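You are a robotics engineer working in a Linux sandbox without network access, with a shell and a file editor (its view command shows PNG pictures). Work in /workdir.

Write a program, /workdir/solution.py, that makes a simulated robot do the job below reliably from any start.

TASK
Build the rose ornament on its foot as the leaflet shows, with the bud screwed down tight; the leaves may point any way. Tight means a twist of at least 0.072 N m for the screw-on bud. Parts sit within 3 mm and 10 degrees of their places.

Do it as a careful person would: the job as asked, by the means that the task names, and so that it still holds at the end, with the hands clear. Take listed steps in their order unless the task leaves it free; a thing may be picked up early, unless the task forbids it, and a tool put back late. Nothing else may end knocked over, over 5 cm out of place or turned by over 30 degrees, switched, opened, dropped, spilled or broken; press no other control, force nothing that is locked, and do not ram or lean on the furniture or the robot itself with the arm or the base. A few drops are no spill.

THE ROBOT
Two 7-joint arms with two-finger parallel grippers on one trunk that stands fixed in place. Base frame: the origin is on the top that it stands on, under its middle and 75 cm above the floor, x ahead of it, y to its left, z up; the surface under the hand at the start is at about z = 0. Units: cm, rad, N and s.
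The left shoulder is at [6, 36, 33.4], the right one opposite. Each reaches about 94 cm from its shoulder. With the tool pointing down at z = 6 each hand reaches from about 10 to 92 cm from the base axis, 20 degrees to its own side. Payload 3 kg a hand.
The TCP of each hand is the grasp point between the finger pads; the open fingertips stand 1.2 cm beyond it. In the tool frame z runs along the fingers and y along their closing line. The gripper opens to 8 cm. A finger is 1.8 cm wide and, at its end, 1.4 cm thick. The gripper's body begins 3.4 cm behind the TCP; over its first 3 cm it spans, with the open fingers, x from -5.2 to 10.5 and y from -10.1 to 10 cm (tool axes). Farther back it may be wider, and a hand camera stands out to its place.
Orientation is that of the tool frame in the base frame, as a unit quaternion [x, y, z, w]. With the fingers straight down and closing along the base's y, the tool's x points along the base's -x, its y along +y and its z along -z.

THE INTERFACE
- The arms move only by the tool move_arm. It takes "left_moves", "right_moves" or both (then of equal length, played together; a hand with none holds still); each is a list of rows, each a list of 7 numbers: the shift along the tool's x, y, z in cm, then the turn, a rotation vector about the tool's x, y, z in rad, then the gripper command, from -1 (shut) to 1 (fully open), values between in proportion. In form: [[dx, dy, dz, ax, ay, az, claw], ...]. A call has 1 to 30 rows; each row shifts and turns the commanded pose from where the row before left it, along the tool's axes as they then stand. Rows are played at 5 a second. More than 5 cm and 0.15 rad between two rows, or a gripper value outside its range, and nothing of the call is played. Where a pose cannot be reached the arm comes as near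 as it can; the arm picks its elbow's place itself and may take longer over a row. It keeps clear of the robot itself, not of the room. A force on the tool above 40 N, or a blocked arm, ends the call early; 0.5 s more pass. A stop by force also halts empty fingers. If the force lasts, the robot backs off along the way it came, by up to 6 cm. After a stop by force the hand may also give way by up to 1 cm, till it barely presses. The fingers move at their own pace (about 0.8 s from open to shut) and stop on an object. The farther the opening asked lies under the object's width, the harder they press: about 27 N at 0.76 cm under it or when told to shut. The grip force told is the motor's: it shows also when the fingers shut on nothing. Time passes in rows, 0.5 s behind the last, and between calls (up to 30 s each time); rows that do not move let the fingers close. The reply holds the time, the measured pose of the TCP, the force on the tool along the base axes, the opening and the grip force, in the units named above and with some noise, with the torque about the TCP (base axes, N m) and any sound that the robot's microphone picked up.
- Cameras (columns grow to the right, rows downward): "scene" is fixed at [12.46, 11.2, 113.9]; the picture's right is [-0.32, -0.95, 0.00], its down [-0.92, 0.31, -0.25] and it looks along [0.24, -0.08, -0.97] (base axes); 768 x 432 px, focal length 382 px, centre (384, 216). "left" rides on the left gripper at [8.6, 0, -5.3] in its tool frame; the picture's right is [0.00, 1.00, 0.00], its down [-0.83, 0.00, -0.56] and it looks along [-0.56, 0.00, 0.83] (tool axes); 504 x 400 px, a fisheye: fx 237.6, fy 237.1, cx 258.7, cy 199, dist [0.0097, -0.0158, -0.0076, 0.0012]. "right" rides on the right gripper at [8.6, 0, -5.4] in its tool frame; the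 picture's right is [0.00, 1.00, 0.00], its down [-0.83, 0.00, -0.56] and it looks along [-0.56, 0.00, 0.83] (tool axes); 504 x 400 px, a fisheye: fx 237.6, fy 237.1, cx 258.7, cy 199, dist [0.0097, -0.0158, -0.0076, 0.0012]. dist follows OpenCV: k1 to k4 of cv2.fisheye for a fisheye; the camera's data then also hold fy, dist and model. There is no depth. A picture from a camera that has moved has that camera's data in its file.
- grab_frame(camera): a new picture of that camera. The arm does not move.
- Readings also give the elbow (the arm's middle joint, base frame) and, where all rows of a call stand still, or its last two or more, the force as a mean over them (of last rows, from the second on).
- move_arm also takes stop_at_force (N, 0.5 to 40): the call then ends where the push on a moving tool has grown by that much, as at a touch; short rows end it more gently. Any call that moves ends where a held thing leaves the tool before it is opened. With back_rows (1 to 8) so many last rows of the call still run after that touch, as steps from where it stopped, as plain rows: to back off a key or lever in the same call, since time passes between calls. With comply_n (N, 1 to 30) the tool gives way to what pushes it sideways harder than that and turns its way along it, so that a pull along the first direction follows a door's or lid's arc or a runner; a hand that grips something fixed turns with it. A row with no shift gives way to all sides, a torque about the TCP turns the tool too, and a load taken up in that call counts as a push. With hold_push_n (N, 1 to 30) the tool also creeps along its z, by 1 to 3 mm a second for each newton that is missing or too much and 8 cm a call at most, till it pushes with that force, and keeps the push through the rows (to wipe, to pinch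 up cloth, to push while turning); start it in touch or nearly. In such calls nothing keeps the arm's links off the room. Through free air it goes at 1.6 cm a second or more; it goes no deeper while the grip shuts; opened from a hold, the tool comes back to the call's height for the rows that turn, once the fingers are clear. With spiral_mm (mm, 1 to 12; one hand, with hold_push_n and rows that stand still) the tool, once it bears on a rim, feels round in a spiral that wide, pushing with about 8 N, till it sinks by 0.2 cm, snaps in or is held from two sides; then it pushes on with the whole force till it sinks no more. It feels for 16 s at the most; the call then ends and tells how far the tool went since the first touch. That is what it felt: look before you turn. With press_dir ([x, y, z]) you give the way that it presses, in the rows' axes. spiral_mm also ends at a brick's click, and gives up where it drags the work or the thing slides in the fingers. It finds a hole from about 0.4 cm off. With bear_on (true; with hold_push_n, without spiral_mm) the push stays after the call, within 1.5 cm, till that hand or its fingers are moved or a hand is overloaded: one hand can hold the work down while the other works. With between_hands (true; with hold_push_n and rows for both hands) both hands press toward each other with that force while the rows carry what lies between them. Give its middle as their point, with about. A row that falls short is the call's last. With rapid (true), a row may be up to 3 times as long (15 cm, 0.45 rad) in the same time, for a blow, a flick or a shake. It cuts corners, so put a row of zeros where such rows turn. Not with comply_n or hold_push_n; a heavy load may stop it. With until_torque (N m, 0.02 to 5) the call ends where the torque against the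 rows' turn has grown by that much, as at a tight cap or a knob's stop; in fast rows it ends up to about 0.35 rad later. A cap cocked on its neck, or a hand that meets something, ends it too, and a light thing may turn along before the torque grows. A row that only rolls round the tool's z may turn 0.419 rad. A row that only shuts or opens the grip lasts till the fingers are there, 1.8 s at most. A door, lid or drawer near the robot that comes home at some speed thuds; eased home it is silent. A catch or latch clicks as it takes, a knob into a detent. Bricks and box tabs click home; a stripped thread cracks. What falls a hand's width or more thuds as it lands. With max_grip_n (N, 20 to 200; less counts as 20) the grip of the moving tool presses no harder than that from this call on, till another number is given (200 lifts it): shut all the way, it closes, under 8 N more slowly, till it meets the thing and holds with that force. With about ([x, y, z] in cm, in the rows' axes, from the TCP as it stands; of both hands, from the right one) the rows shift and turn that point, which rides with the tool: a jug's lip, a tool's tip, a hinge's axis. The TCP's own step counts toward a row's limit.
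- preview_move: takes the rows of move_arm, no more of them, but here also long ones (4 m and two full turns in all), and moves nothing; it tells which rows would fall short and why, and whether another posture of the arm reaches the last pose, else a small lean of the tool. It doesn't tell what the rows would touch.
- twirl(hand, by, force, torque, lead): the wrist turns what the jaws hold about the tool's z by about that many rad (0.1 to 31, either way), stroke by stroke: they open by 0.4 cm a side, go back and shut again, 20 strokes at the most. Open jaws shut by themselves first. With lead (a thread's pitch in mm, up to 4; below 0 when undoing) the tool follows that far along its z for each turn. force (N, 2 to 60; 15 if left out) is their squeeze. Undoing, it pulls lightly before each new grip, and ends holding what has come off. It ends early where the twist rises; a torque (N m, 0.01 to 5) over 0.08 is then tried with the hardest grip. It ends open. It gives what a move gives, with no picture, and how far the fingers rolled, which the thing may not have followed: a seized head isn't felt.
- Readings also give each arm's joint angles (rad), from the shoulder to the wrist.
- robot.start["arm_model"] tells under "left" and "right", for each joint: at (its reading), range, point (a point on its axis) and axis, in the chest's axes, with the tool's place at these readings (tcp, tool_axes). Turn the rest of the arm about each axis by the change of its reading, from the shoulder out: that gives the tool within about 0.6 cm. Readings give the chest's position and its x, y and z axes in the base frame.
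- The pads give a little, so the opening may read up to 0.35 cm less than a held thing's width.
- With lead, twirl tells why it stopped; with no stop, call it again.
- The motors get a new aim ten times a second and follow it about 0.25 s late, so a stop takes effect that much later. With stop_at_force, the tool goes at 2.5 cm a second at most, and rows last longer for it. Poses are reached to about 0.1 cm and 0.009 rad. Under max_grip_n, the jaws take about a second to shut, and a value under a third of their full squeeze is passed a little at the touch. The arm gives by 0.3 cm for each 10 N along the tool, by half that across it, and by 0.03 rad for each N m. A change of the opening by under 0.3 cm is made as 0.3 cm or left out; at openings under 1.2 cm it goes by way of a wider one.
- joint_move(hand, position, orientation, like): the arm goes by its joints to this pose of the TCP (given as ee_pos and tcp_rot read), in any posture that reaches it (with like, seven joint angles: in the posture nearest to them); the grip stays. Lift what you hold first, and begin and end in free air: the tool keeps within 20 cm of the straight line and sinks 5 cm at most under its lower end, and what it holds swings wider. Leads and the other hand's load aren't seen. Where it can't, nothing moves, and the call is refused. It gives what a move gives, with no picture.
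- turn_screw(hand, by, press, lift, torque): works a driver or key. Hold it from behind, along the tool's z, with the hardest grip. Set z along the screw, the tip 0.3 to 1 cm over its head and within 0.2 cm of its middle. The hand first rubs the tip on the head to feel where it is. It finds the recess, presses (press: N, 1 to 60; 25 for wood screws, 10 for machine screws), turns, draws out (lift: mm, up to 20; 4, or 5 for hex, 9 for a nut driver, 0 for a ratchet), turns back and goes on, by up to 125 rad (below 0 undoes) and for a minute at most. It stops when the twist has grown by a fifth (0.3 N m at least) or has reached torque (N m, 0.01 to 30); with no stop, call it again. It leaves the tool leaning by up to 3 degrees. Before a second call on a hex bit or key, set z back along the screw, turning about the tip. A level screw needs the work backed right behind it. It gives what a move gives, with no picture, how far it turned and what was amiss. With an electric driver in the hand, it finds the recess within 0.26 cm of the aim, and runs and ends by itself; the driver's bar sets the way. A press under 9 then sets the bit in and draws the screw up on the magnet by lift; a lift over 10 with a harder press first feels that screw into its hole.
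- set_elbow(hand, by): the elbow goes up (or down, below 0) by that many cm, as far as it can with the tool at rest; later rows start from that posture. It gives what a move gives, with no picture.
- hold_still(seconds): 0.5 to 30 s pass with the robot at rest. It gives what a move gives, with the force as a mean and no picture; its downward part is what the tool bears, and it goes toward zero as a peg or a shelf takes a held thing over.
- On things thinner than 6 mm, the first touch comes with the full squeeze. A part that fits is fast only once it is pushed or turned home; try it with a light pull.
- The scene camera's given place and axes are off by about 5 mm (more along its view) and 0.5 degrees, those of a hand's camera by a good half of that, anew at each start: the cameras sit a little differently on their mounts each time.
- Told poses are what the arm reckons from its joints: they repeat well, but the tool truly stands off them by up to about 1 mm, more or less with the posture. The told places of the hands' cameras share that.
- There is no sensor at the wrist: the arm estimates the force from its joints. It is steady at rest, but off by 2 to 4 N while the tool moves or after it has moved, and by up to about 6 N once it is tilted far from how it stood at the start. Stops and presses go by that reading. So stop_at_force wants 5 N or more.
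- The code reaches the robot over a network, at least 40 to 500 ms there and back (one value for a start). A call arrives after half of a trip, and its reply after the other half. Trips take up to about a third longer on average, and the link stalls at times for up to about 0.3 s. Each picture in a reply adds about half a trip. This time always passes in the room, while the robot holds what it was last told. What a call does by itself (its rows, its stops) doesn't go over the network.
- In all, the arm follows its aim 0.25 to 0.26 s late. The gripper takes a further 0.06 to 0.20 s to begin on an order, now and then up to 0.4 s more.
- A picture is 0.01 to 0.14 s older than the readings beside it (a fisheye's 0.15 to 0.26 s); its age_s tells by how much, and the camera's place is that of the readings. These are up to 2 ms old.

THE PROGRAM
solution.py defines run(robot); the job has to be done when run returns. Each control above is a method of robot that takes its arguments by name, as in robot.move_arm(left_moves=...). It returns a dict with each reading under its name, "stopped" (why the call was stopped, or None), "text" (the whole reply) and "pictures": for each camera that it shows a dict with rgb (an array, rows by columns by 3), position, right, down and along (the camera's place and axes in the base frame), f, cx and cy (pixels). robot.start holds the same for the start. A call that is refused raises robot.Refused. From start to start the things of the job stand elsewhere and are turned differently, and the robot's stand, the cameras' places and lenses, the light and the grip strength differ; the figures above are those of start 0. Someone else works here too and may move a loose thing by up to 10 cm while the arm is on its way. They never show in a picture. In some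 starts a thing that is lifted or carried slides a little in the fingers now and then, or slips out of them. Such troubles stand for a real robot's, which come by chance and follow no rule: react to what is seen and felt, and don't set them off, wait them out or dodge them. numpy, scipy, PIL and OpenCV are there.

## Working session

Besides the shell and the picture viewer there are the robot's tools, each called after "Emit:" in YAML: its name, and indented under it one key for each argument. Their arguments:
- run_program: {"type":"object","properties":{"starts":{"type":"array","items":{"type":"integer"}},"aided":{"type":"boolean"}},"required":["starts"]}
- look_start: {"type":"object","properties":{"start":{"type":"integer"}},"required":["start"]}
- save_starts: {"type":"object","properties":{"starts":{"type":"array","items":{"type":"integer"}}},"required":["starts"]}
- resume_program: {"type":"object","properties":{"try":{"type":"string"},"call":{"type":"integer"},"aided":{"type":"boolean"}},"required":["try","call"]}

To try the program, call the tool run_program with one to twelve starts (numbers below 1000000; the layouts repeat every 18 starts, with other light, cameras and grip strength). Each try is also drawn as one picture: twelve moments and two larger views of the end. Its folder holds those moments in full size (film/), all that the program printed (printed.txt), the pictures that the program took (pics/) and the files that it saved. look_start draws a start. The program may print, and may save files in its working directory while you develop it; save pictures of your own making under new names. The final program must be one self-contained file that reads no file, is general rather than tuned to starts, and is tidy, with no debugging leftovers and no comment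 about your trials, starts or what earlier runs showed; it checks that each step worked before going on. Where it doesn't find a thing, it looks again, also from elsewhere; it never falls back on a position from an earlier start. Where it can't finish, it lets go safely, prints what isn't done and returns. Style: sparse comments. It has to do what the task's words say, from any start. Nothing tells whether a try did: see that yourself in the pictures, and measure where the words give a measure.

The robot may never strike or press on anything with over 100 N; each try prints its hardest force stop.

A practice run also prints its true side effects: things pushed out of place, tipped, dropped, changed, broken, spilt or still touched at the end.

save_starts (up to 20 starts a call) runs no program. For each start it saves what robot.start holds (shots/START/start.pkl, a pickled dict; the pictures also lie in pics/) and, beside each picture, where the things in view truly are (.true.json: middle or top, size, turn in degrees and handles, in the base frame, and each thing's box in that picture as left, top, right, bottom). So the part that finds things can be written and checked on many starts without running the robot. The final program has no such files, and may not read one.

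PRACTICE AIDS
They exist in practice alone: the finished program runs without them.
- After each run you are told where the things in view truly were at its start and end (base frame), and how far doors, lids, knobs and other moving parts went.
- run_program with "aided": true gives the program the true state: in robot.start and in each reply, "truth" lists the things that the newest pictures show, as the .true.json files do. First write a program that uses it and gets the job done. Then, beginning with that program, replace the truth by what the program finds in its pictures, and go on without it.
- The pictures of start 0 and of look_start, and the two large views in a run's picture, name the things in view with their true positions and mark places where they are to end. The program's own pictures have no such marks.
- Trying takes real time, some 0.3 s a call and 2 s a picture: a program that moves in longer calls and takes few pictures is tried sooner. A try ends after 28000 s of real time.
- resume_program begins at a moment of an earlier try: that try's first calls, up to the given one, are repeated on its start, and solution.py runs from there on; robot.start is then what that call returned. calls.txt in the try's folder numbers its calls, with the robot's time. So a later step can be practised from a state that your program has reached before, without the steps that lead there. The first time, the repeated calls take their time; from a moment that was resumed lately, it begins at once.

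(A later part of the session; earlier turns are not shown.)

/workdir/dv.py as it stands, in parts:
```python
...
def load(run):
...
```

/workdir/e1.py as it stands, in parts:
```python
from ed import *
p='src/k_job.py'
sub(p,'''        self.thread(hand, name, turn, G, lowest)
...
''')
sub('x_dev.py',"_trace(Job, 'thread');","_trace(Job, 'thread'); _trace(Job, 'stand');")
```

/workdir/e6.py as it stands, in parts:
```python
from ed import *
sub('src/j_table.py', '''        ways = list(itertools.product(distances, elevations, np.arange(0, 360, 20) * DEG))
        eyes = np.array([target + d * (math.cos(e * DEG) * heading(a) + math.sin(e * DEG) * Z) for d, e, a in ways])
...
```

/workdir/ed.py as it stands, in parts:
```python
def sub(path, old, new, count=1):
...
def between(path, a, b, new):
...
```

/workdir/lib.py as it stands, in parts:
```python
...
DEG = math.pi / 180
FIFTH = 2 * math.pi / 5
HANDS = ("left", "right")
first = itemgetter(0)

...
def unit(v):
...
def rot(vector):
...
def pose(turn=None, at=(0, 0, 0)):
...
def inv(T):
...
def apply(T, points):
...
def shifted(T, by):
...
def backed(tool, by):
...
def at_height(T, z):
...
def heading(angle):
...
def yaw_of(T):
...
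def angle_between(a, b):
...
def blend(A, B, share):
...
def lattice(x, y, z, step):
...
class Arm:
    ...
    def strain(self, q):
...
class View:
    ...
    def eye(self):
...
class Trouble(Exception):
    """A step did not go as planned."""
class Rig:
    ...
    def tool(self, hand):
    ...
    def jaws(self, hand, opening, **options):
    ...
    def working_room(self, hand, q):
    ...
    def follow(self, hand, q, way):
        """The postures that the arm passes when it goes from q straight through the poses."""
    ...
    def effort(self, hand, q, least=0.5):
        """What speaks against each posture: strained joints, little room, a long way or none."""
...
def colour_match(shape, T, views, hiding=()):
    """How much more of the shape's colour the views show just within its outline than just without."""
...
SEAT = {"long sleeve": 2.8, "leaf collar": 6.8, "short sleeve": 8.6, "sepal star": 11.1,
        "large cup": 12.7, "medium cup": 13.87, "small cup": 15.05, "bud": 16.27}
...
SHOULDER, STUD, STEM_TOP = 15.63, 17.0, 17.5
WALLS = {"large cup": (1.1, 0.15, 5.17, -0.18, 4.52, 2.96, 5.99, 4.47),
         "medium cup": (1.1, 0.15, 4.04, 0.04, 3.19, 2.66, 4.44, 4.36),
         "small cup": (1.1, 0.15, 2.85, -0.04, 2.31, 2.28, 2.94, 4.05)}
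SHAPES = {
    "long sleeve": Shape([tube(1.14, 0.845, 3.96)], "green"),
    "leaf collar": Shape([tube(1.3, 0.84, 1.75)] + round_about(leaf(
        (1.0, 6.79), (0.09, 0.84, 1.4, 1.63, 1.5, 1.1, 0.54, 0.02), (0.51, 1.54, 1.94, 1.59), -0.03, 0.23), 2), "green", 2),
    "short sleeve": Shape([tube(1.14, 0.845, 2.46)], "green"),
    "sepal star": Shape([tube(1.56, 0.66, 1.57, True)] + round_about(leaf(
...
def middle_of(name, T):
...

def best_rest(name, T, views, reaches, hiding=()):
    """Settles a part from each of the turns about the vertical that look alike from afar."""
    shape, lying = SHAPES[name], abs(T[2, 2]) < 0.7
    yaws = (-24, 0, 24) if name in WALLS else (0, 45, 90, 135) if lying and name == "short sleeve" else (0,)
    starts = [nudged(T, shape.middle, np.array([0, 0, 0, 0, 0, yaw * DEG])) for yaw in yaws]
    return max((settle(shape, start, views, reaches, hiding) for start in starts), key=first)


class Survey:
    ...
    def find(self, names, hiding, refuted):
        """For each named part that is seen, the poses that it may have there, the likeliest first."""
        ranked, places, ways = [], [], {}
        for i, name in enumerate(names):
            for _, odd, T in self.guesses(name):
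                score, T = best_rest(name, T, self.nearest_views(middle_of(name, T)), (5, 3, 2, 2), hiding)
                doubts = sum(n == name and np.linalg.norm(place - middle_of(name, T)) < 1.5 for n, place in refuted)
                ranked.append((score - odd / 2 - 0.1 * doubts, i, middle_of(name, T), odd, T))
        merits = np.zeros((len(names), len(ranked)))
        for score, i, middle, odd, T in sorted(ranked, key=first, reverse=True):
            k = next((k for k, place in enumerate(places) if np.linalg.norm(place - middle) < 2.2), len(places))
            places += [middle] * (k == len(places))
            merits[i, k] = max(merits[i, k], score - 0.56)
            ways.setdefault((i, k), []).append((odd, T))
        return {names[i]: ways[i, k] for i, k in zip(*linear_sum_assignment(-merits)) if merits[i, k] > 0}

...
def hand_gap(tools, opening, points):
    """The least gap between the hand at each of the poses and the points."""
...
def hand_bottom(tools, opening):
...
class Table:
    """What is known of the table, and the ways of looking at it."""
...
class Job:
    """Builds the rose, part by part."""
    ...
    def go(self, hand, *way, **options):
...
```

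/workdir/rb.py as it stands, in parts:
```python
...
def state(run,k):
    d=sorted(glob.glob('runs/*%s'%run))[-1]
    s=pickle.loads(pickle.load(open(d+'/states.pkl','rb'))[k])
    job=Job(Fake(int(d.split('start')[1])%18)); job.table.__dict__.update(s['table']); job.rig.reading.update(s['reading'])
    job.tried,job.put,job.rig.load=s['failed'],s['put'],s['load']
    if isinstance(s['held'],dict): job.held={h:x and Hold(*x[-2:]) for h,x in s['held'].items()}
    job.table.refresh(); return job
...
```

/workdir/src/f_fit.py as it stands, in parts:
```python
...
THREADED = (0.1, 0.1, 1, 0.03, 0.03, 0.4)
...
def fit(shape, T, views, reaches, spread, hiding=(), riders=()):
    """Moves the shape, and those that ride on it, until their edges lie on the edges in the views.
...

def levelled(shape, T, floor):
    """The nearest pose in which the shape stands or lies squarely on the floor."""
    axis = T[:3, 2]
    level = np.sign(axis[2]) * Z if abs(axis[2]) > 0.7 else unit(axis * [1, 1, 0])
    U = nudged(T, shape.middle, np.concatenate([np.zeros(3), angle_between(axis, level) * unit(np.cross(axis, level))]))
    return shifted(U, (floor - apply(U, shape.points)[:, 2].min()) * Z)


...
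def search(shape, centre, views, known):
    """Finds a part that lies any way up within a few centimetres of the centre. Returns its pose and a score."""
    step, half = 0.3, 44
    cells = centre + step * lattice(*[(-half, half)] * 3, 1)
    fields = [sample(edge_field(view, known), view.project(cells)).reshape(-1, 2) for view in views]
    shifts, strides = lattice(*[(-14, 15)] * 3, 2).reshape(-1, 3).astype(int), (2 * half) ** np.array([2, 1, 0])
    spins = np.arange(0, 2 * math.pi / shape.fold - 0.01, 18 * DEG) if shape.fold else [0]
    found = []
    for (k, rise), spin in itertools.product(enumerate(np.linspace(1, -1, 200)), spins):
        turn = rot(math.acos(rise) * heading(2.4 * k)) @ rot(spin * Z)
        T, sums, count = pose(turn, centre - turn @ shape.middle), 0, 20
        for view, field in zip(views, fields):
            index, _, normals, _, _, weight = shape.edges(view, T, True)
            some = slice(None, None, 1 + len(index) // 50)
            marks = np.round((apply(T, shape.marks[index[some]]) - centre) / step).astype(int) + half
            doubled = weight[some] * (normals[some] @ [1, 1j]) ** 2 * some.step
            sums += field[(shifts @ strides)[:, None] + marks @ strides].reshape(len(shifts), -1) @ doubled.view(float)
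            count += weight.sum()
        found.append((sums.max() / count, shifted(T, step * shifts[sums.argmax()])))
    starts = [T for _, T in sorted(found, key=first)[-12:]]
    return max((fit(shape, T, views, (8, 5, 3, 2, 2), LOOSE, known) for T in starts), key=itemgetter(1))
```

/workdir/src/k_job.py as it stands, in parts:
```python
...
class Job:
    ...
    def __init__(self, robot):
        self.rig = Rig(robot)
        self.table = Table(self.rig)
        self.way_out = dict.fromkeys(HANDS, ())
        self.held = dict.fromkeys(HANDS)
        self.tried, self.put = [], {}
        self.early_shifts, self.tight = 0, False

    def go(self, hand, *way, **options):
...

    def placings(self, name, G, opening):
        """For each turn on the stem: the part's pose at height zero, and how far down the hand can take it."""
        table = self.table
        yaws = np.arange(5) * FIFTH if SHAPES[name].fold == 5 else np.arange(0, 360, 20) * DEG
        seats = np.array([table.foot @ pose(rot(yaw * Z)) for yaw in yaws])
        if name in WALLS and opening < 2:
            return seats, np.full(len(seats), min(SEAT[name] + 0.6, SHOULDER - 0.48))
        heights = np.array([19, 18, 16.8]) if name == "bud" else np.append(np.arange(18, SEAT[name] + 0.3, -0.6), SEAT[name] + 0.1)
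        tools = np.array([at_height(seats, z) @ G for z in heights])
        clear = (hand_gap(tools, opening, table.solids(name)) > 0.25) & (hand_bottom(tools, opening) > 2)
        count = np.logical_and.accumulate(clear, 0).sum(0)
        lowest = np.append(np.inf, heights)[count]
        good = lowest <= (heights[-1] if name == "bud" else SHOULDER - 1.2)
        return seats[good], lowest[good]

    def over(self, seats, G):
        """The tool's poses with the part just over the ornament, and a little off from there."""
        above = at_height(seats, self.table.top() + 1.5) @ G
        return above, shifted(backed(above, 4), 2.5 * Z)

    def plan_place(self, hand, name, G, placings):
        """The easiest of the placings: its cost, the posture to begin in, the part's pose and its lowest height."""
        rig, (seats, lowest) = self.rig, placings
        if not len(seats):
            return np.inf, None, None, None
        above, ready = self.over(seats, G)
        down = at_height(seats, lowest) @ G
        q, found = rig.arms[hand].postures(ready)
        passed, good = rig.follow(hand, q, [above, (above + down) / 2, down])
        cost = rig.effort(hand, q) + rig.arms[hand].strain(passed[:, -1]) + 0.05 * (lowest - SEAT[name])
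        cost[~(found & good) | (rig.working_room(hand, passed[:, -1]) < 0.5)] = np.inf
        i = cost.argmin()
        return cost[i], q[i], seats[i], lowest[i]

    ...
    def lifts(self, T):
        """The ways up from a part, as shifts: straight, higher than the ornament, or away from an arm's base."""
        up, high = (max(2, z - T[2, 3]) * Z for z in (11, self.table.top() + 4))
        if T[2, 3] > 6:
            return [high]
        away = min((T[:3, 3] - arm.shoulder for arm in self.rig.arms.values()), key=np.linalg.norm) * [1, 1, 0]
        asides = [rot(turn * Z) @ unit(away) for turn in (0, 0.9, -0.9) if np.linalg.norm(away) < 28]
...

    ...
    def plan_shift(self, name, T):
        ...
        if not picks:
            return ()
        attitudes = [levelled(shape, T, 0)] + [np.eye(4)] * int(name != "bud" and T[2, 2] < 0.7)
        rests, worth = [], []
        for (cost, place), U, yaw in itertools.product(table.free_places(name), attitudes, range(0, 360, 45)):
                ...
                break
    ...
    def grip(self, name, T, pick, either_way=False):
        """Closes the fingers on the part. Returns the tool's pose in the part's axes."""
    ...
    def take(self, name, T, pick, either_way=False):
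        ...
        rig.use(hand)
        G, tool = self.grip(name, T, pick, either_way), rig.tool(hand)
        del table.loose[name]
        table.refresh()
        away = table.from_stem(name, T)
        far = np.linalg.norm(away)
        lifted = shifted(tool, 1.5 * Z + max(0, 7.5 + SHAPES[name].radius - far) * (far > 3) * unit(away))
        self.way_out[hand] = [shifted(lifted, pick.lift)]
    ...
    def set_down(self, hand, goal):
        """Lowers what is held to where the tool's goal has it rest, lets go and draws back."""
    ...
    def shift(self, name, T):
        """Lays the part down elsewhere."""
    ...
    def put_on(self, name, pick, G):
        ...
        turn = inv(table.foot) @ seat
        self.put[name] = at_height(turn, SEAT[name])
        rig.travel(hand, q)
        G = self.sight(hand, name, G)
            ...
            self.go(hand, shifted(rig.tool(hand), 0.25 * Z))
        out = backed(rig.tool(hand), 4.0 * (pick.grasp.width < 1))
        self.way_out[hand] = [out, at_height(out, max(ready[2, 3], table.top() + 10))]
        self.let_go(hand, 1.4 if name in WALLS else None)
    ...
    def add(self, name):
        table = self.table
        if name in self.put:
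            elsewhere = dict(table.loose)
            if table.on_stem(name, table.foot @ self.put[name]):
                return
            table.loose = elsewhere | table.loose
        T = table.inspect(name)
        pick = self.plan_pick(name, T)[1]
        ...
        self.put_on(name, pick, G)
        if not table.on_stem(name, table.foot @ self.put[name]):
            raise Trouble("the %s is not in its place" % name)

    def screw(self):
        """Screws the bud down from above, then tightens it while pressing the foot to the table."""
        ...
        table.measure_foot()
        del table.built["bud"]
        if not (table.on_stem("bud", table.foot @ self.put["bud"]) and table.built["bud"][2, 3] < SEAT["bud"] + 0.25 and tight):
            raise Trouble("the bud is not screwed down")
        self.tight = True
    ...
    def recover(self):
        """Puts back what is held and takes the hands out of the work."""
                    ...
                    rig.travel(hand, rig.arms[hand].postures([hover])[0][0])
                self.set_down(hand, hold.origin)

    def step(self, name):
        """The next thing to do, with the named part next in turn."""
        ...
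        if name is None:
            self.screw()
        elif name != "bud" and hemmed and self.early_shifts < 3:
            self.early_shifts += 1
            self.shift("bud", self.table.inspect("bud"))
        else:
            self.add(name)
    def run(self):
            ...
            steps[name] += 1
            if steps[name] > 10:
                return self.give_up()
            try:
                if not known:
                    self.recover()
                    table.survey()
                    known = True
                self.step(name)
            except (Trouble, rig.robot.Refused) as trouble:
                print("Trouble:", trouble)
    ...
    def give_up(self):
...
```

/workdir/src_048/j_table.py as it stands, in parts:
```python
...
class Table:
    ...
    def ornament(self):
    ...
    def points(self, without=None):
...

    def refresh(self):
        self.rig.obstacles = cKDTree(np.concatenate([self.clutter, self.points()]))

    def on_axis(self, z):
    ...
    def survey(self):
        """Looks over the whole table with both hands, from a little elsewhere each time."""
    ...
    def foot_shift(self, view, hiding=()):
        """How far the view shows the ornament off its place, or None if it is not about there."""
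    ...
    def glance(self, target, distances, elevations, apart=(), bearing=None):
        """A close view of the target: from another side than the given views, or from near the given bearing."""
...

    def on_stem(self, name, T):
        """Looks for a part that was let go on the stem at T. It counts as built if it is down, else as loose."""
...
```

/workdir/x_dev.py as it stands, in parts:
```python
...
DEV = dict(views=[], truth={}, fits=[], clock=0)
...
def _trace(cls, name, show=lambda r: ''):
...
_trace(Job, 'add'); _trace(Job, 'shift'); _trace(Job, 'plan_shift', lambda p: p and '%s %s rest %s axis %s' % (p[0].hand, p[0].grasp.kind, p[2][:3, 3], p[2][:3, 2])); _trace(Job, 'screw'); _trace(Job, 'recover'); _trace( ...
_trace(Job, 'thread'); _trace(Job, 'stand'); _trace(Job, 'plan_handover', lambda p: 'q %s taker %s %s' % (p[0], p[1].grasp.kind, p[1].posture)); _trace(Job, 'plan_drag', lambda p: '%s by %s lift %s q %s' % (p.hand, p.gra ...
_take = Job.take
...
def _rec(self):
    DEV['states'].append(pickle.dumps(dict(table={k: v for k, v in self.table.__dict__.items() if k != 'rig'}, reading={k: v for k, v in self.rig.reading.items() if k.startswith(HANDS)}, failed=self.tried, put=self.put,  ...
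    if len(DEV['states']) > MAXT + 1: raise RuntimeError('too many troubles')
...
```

```bash
cd /workdir; cat > e2.py <<'E'
from ed import *
p='src/f_fit.py'
sub(p,"step, half = 0.3, 44","step, half = 0.3, 44")
sub(p,"lattice(*[(-14, 15)] * 3, 2).reshape(-1, 3).astype(int), (2 * half) ** np.array([2, 1, 0])",
 "lattice((-18, 19), (-18, 19), (-14, 15), 2).reshape(-1, 3).astype(int), (2 * half) ** np.array([2, 1, 0])")
sub(p,'''def levelled(shape, T, floor):''','''def levelled(shape, T, floor, steep=0.7):''')
sub(p,"if abs(axis[2]) > 0.7 else unit(axis * [1, 1, 0])","if abs(axis[2]) > steep else unit(axis * [1, 1, 0])")
p='src/j_table.py'
sub(p,'''    def refresh(self):
        self.rig.obstacles = cKDTree(np.concatenate([self.clutter, self.points()]))
''','''    def refresh(self, *more):
        self.rig.obstacles = cKDTree(np.concatenate([self.clutter, self.points(), *more]))
''')
between(p,'    def on_stem(',None,'''    def stranded(self, name):
        """Whether the part lies on the ornament, and not in its place."""
        return name in self.loose and middle_of(name, self.loose[name][0][1])[2] > 8

    def on_stem(self, name):
        """Looks for a part on the ornament. It counts as built if it is in its place, else as loose. False if it isn't there."""
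        shape, views = SHAPES[name], []
        seats = (SEAT[name], STUD) if name == "bud" else (SEAT[name],)
        yaws = range(0, 180, 20) if name == "leaf collar" else (0,)
        starts = [self.foot @ pose(rot(yaw * DEG * Z), z * Z) for yaw in yaws for z in seats]
        self.built.pop(name, None)
        self.loose.pop(name, None)
        self.refresh(*(apply(at_height(self.foot, z), shape.cloud) for z in (SEAT[name], STEM_TOP)))
        for elevations in [(30, 42)] * 3 + [(55, 68)] * 2:
            views.append(self.glance(middle_of(name, starts[0]), (20, 24, 28), elevations, apart=views[-2:]))
            if (shift := self.foot_shift(views[-1], [(shape, starts[0])] * (name != "leaf collar"))) is not None:
                views[-1].T = shifted(views[-1].T, -shift)
            if len(views) < 4:
                T, score = max((fit(shape, T, views, (8, 5, 3, 2, 2), THREADED, self.ornament()) for T in starts), key=itemgetter(1))
            elif len(views) == 5:
                T, score = search(shape, self.on_axis(max(14, SEAT[name] + 3.5)), views, self.ornament())
            off = np.linalg.norm(T[:3, 3] - self.on_axis(np.clip(T[2, 3], seats[0], seats[-1])))
            if score > 0.6 and off < 0.3 and angle_between(T[:3, 2], Z) < 5 * DEG:
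                self.built[name] = at_height(inv(self.foot) @ T, np.clip(T[2, 3], seats[0], seats[-1]))
                break
        else:
            if score > 0.65:
                self.loose[name] = [(0, T)]
        self.refresh()
        return name in self.built or name in self.loose
''')
p='src/k_job.py'
sub(p,'''        self.tried, self.put = [], {}
        self.early_shifts, self.tight = 0, False
''','''        self.tried, self.early_shifts = [], 0
        self.astray = self.tight = False
''')
sub(p,'''    def placings(self, name, G, opening):''','''    def way_off(self, name, tools, opening):
        """Where the hand goes first once it has let go on the stem. A leaf has to slide off the lower finger lengthwise."""
        if name == "leaf collar" and opening < 3:
            return shifted(tools, 5.5 * unit((tools[..., :3, 3] - self.table.on_axis(0)) * [1, 1, 0]) - 0.6 * Z)
        return backed(tools, 4 * (opening < 3))

    def placings(self, name, G, opening):''')
sub(p,'''        """For each turn on the stem: the part's pose at height zero, and how far down the hand can take it."""''',
'''        """For each turn on the stem: the part's pose at height zero, how far down the hand can take it, and its way off."""''')
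between(p,'''        if name in WALLS and opening < 2:''','''    def over(''','''        if name in WALLS and opening < 3:
            lowest = np.full(len(seats), min(SEAT[name] + 0.6, SHOULDER - 0.48))
        else:
            heights = [19, 18, 16.8] if name == "bud" else [*np.arange(18, SEAT[name] + 0.3, -0.6), SEAT[name] + 0.1]
            tools, solids = np.array([at_height(seats, z) @ G for z in heights]), table.solids(name)
            clear = (hand_gap(tools, opening, solids) > 0.25) & (hand_bottom(tools, opening) > 2)
            if opening < 3:
                clear &= hand_gap(self.way_off(name, tools, opening), opening, solids) > 0.25
            lowest = np.append(np.inf, heights)[np.logical_and.accumulate(clear, 0).sum(0)]
            good = lowest <= (heights[-1] if name == "bud" else SHOULDER - 1.2)
            seats, lowest = seats[good], lowest[good]
        return seats, lowest, self.way_off(name, at_height(seats, lowest) @ G, opening)

''')
sub(p,"rig, (seats, lowest) = self.rig, placings","rig, (seats, lowest, off) = self.rig, placings")
sub(p,'''        passed, good = rig.follow(hand, q, [above, (above + down) / 2, down])
        cost = rig.effort(hand, q) + rig.arms[hand].strain(passed[:, -1]) + 0.05 * (lowest - SEAT[name])
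        cost[~(found & good) | (rig.working_room(hand, passed[:, -1]) < 0.5)] = np.inf
''','''        passed, good = rig.follow(hand, q, [above, (above + down) / 2, down, off])
        cost = rig.effort(hand, q) + rig.arms[hand].strain(passed[:, 2]) + 0.05 * (lowest - SEAT[name])
        room = np.minimum(rig.working_room(hand, passed[:, 2]), rig.working_room(hand, passed[:, 3]))
        cost[~(found & good) | (room < 0.5)] = np.inf
''')
sub(p,'''        if T[2, 3] > 6:
            return [high]
''','''        if T[2, 3] > 8:
            return [np.maximum(high, 8 * Z)]
''')
sub(p,'''        attitudes = [levelled(shape, T, 0)] + [np.eye(4)] * int(name != "bud" and T[2, 2] < 0.7)
''','''        attitudes = [levelled(shape, T, 0, 0.98 if name == "bud" else 0.7)] + [np.eye(4)] * int(name != "bud" and T[2, 2] < 0.7)
''')
sub(p,'''        G, tool = self.grip(name, T, pick, either_way), rig.tool(hand)
        del table.loose[name]
''','''        G, tool = self.grip(name, T, pick, either_way), rig.tool(hand)
        self.astray = table.stranded(name)
        del table.loose[name]
''')
sub(p,"* (far > 3) * unit(away))","* (not self.astray) * unit(away))")
sub(p,'''        self.put[name] = at_height(turn, SEAT[name])
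''','''        self.astray = True
''')
sub(p,"        out = backed(rig.tool(hand), 4.0 * (pick.grasp.width < 1))\n","        out = self.way_off(name, rig.tool(hand), pick.grasp.opening)\n")
sub(p,'''        if name in self.put:
            elsewhere = dict(table.loose)
            if table.on_stem(name, table.foot @ self.put[name]):
                return
            table.loose = elsewhere | table.loose
''','')
sub(p,'''        if not table.on_stem(name, table.foot @ self.put[name]):
            raise Trouble("the %s is not in its place" % name)
''','''        self.locate(name)

    def take_off(self, name):
        """Lifts off a part that lies askew on the ornament, and checks the one below it."""
        table = self.table
        self.shift(name, table.loose[name][0][1])
        if table.built:
            self.locate(list(table.built)[-1])

    def locate(self, name):
        """Finds a part anew: on the ornament if it may have got there, else with everything on the table."""
        table = self.table
        if not (self.astray and table.on_stem(name)):
            self.astray = table.foot is not None
            table.survey()
        self.astray = name not in table.built and (name not in table.loose or table.stranded(name))
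''')
sub(p,'''        del table.built["bud"]
        if not (table.on_stem("bud", table.foot @ self.put["bud"]) and table.built["bud"][2, 3] < SEAT["bud"] + 0.25 and tight):
''','''        self.astray = True
        self.locate("bud")
        if not (tight and "bud" in table.built and table.built["bud"][2, 3] < SEAT["bud"] + 0.25):
''')
sub(p,'''                self.set_down(hand, hold.origin)
''','''                self.set_down(hand, hold.origin)
                self.astray = hold.origin[2, 3] > 10
''')
sub(p,'''            self.screw()
        elif''','''            self.screw()
        elif self.table.stranded(name):
            print("The %s lies askew on the ornament." % name)
            self.take_off(name)
        elif''')
sub(p,'''            if steps[name] > 10:
                return self.give_up()
            try:
                if not known:
                    self.recover()
                    table.survey()
                    known = True
                self.step(name)
''','''            if steps[name] > 18:
                return self.give_up()
            try:
                if known:
                    self.step(name)
                else:
                    self.recover()
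                    self.locate(name or "bud")
                    known = True
''')
sub('x_dev.py',"put=self.put, ","")
sub('x_dev.py',"_trace(Job, 'stand');","_trace(Job, 'stand'); _trace(Table, 'on_stem'); _trace(Job, 'take_off');")
sub('rb.py',"job.tried,job.put,job.rig.load=s['failed'],s['put'],s['load']","job.tried,job.rig.load=s['failed'],s['load']")
E
python3 e2.py; ./mk.sh; python3 -c "import lib"; grep -n "self.put\|placings(" src/*.py
```

```text
src/k_job.py:50:    def placings(self, name, G, opening):
src/k_job.py:189:                placings[grasp.kind] = self.placings(name, grasp.tool, grasp.opening)
src/k_job.py:252:            cost += self.plan_place(taker, name, grasp.tool, self.placings(name, grasp.tool, grasp.opening))[0]
src/k_job.py:383:        cost, q, seat, lowest = self.plan_place(hand, name, G, self.placings(name, G, pick.grasp.opening))
src/k_job.py:463:        self.put_on(name, pick, G)
```

```bash
cd /workdir; python3 - <<'E'
from ed import *
sub('src/k_job.py',"self.astray = table.foot is not None","self.astray = bool(table.built)")
sub('src/k_job.py',"steps[name] > 18","steps[name] > 20")
E
./mk.sh; cat > t96.py <<'E'
from dv import *
import lib, time
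order=list(SEAT)
CASES=[(165,109,4,'bud',None),(168,70,3,'large cup',None),(164,22,1,'long sleeve',None),(164,66,3,'leaf collar',None),(164,66,3,'short sleeve',None),(164,66,3,'sepal star',None),
 (162,58,1,'bud','small cup'),(165,68,2,'small cup','medium cup'),(169,47,1,'small cup','medium cup'),(172,68,3,'medium cup','large cup'),(168,49,2,'large cup','sepal star'),
 (165,68,2,'medium cup',None),(162,58,1,'small cup',None),(168,49,2,'sepal star',None)]
for st,k,si,n,extra in CASES:
    r='049_start%d'%st
    V,F=load(r); s=pickle.loads(pickle.load(open('runs/%s/states.pkl'%r,'rb'))[si]); t=Table.__new__(Table); t.__dict__.update(s['table'])
    if extra: t.built[extra]=pose(None,SEAT[extra]*Z)
    views=[V[i]['view'] for i in range(k,k+5)]; t0=time.time()
    T,sc=search(SHAPES[n],t.on_axis(max(14,SEAT[n]+3.5)),views,t.ornament())
    print(r,n,len(t.built),'score %.2f'%sc,T[:3,3]-t.on_axis(0),'tilt %.0f'%(np.degrees(np.arccos(T[2,2]))),'colour %.2f'%colour_match(SHAPES[n],T,views,t.ornament()),'%.0fs'%(time.time()-t0),flush=True)
E
export OMP_NUM_THREADS=1; python3 t96.py
```

```text
049_start165 bud 7 score 0.58 [ 1.82  1.89 18.81] tilt 117 colour 0.28 7s
049_start168 large cup 4 score 0.10 [ 3.75 -5.61 20.76] tilt 147 colour 0.05 35s
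049_start164 long sleeve 0 score 0.29 [-5.56  1.8  18.04] tilt 86 colour 0.00 4s
049_start164 leaf collar 1 score 0.05 [ 1.48  0.52 12.48] tilt 26 colour 0.06 51s
049_start164 short sleeve 1 score 0.11 [-5.68  3.08 14.05] tilt 63 colour 0.11 5s
049_start164 sepal star 1 score 0.04 [ 4.2   2.6  12.57] tilt 136 colour 0.06 27s
049_start162 bud 7 score 0.00 [ 1.62 -0.08 17.99] tilt 113 colour 0.00 7s
049_start165 small cup 6 score 0.57 [-2.13 -3.61 17.02] tilt 124 colour 0.74 27s
049_start169 small cup 6 score 0.50 [ 2.46  0.76 17.59] tilt 101 colour 0.84 25s
049_start172 medium cup 5 score 0.53 [-3.62  2.09 14.83] tilt 84 colour 0.59 28s
049_start168 large cup 4 score 0.10 [ 5.63 -4.98 19.94] tilt 154 colour 0.06 29s
049_start165 medium cup 5 score 0.82 [ 0.01 -0.01 13.87] tilt 0 colour 0.94 31s
049_start162 small cup 6 score 0.62 [-0.53  0.11 14.76] tilt 6 colour 0.69 29s
049_start168 sepal star 3 score 0.84 [-0.07  0.07 11.1 ] tilt 1 colour 0.92 27s
```

```bash
cd /workdir; cat > e3.py <<'E'
from ed import *
p='src/j_table.py'
between(p,"        for elevations in [(30, 42)] * 3","            off = np","""        for count in range(1, 6):
            elevations = (30, 42) if count < 4 else (55, 68)
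            views.append(self.glance(middle_of(name, starts[0]), (20, 24, 28), elevations, apart=views[-2:]))
            if (shift := self.foot_shift(views[-1], [(shape, starts[0])] * (name != "leaf collar"))) is not None:
                views[-1].T = shifted(views[-1].T, -shift)
            if count < 5:
                T, score = max((fit(shape, T, views, (8, 5, 3, 2, 2), THREADED, self.ornament()) for T in starts), key=second)
            else:
                T, score = search(shape, self.on_axis(max(14, SEAT[name] + 3.5)), views, self.ornament())
""")
sub(p,"""            if score > 0.65:
                self.loose[name] = [(0, T)]
""","""            if score > 0.64 + 0.04 * doubts(self.refuted, name, T):
                self.loose[name] = [(0, T)]
                self.refuted.append((name, middle_of(name, T)))
""")
p='src/h_survey.py'
sub(p,"""                doubts = sum(n == name and np.linalg.norm(place - middle_of(name, T)) < 1.5 for n, place in refuted)
                ranked.append((score - odd / 2 - 0.1 * doubts, i,""","""                ranked.append((score - odd / 2 - 0.1 * doubts(refuted, name, T), i,""")
sub(p,"""def best_rest(""",'''def doubts(refuted, name, T):
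    """How often the part has been sought there in vain."""
    return sum(n == name and np.linalg.norm(place - middle_of(name, T)) < 1.5 for n, place in refuted)


def best_rest(''')
sub('src/a_geo.py',"first = itemgetter(0)","first, second = itemgetter(0), itemgetter(1)")
E
python3 e3.py; sed -i 's/key=itemgetter(1)/key=second/g' src/*.py; grep -n "second" src/*.py | grep -v "key=second" ; ./mk.sh
cat > x_drop.py <<'E'

import os, re
START = int(re.search(r'start(\d+)', os.getcwd()).group(1)) if re.search(r'start(\d+)', os.getcwd()) else 0
RNG = np.random.default_rng(START)
DROP = [list(SEAT)[i] for i in ((5, 6, 7), (3, 5, 6, 7), (5, 6, 7), (4, 5, 6, 7))[START % 4]]
_sight = Job.sight
def sight(self, hand, name, G):
    G = _sight(self, hand, name, G)
    if name in DROP:
        DROP.remove(name); rig, t = self.rig, self.table
        above, ready = self.over(t.foot @ pose(rot(round(yaw_of(inv(t.foot) @ rig.tool(hand) @ inv(G)) / FIFTH) * FIFTH * Z)) if SHAPES[name].fold == 5 else at_height(rig.tool(hand) @ inv(G) , 0) + pose(np.zeros((3, 3)), t.on_axis(0) - (rig.tool(hand) @ inv(G))[:3, 3] * [1, 1, 0]) * [[1], [1], [1], [0]], G)
        goal = shifted(blend(above, ready, RNG.uniform(0, 0.3)), heading(RNG.uniform(0, 6.3)) * RNG.uniform(0.4, 1.3) * (0.4 if name in ('sepal star', 'large cup') else 1))
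        self.way_out[hand] = [ready]
        self.go(hand, ready, goal, step=1.5)
        print('DROP', name, (goal @ inv(G))[:3, 3] - t.on_axis(0))
        rig.jaws(hand, self.held[hand].opening + 1); rig.jaws(hand, self.held[hand].opening + 1); self.held[hand] = rig.load[hand] = None
        self.go(hand, shifted(backed(goal, 4), 3 * Z)); self.way_out[hand] = ()
        raise Trouble('dropped')
    return G
Job.sight = sight
_on = Table.on_stem
def on_stem(self, name):
    r = _on(self, name); tr = DEV['truth'][name]
    print('ONSTEM', name, 'built' if name in self.built else 'askew' if r else 'absent', 'truth', np.array(tr['centre']) - self.on_axis(0), tr['tilt'])
    return r
on_stem.__code__ = on_stem.__code__.replace(co_name='_o'); Table.on_stem = on_stem
MAXT = 14
E
cat lib.py x_dev.py x_drop.py > solution.py; python3 -c "import solution"
```

```text
src/a_geo.py:19:first, second = itemgetter(0), itemgetter(1)
src/d_rig.py:42:        self.reading = self.robot.hold_still(seconds=0.5)
```

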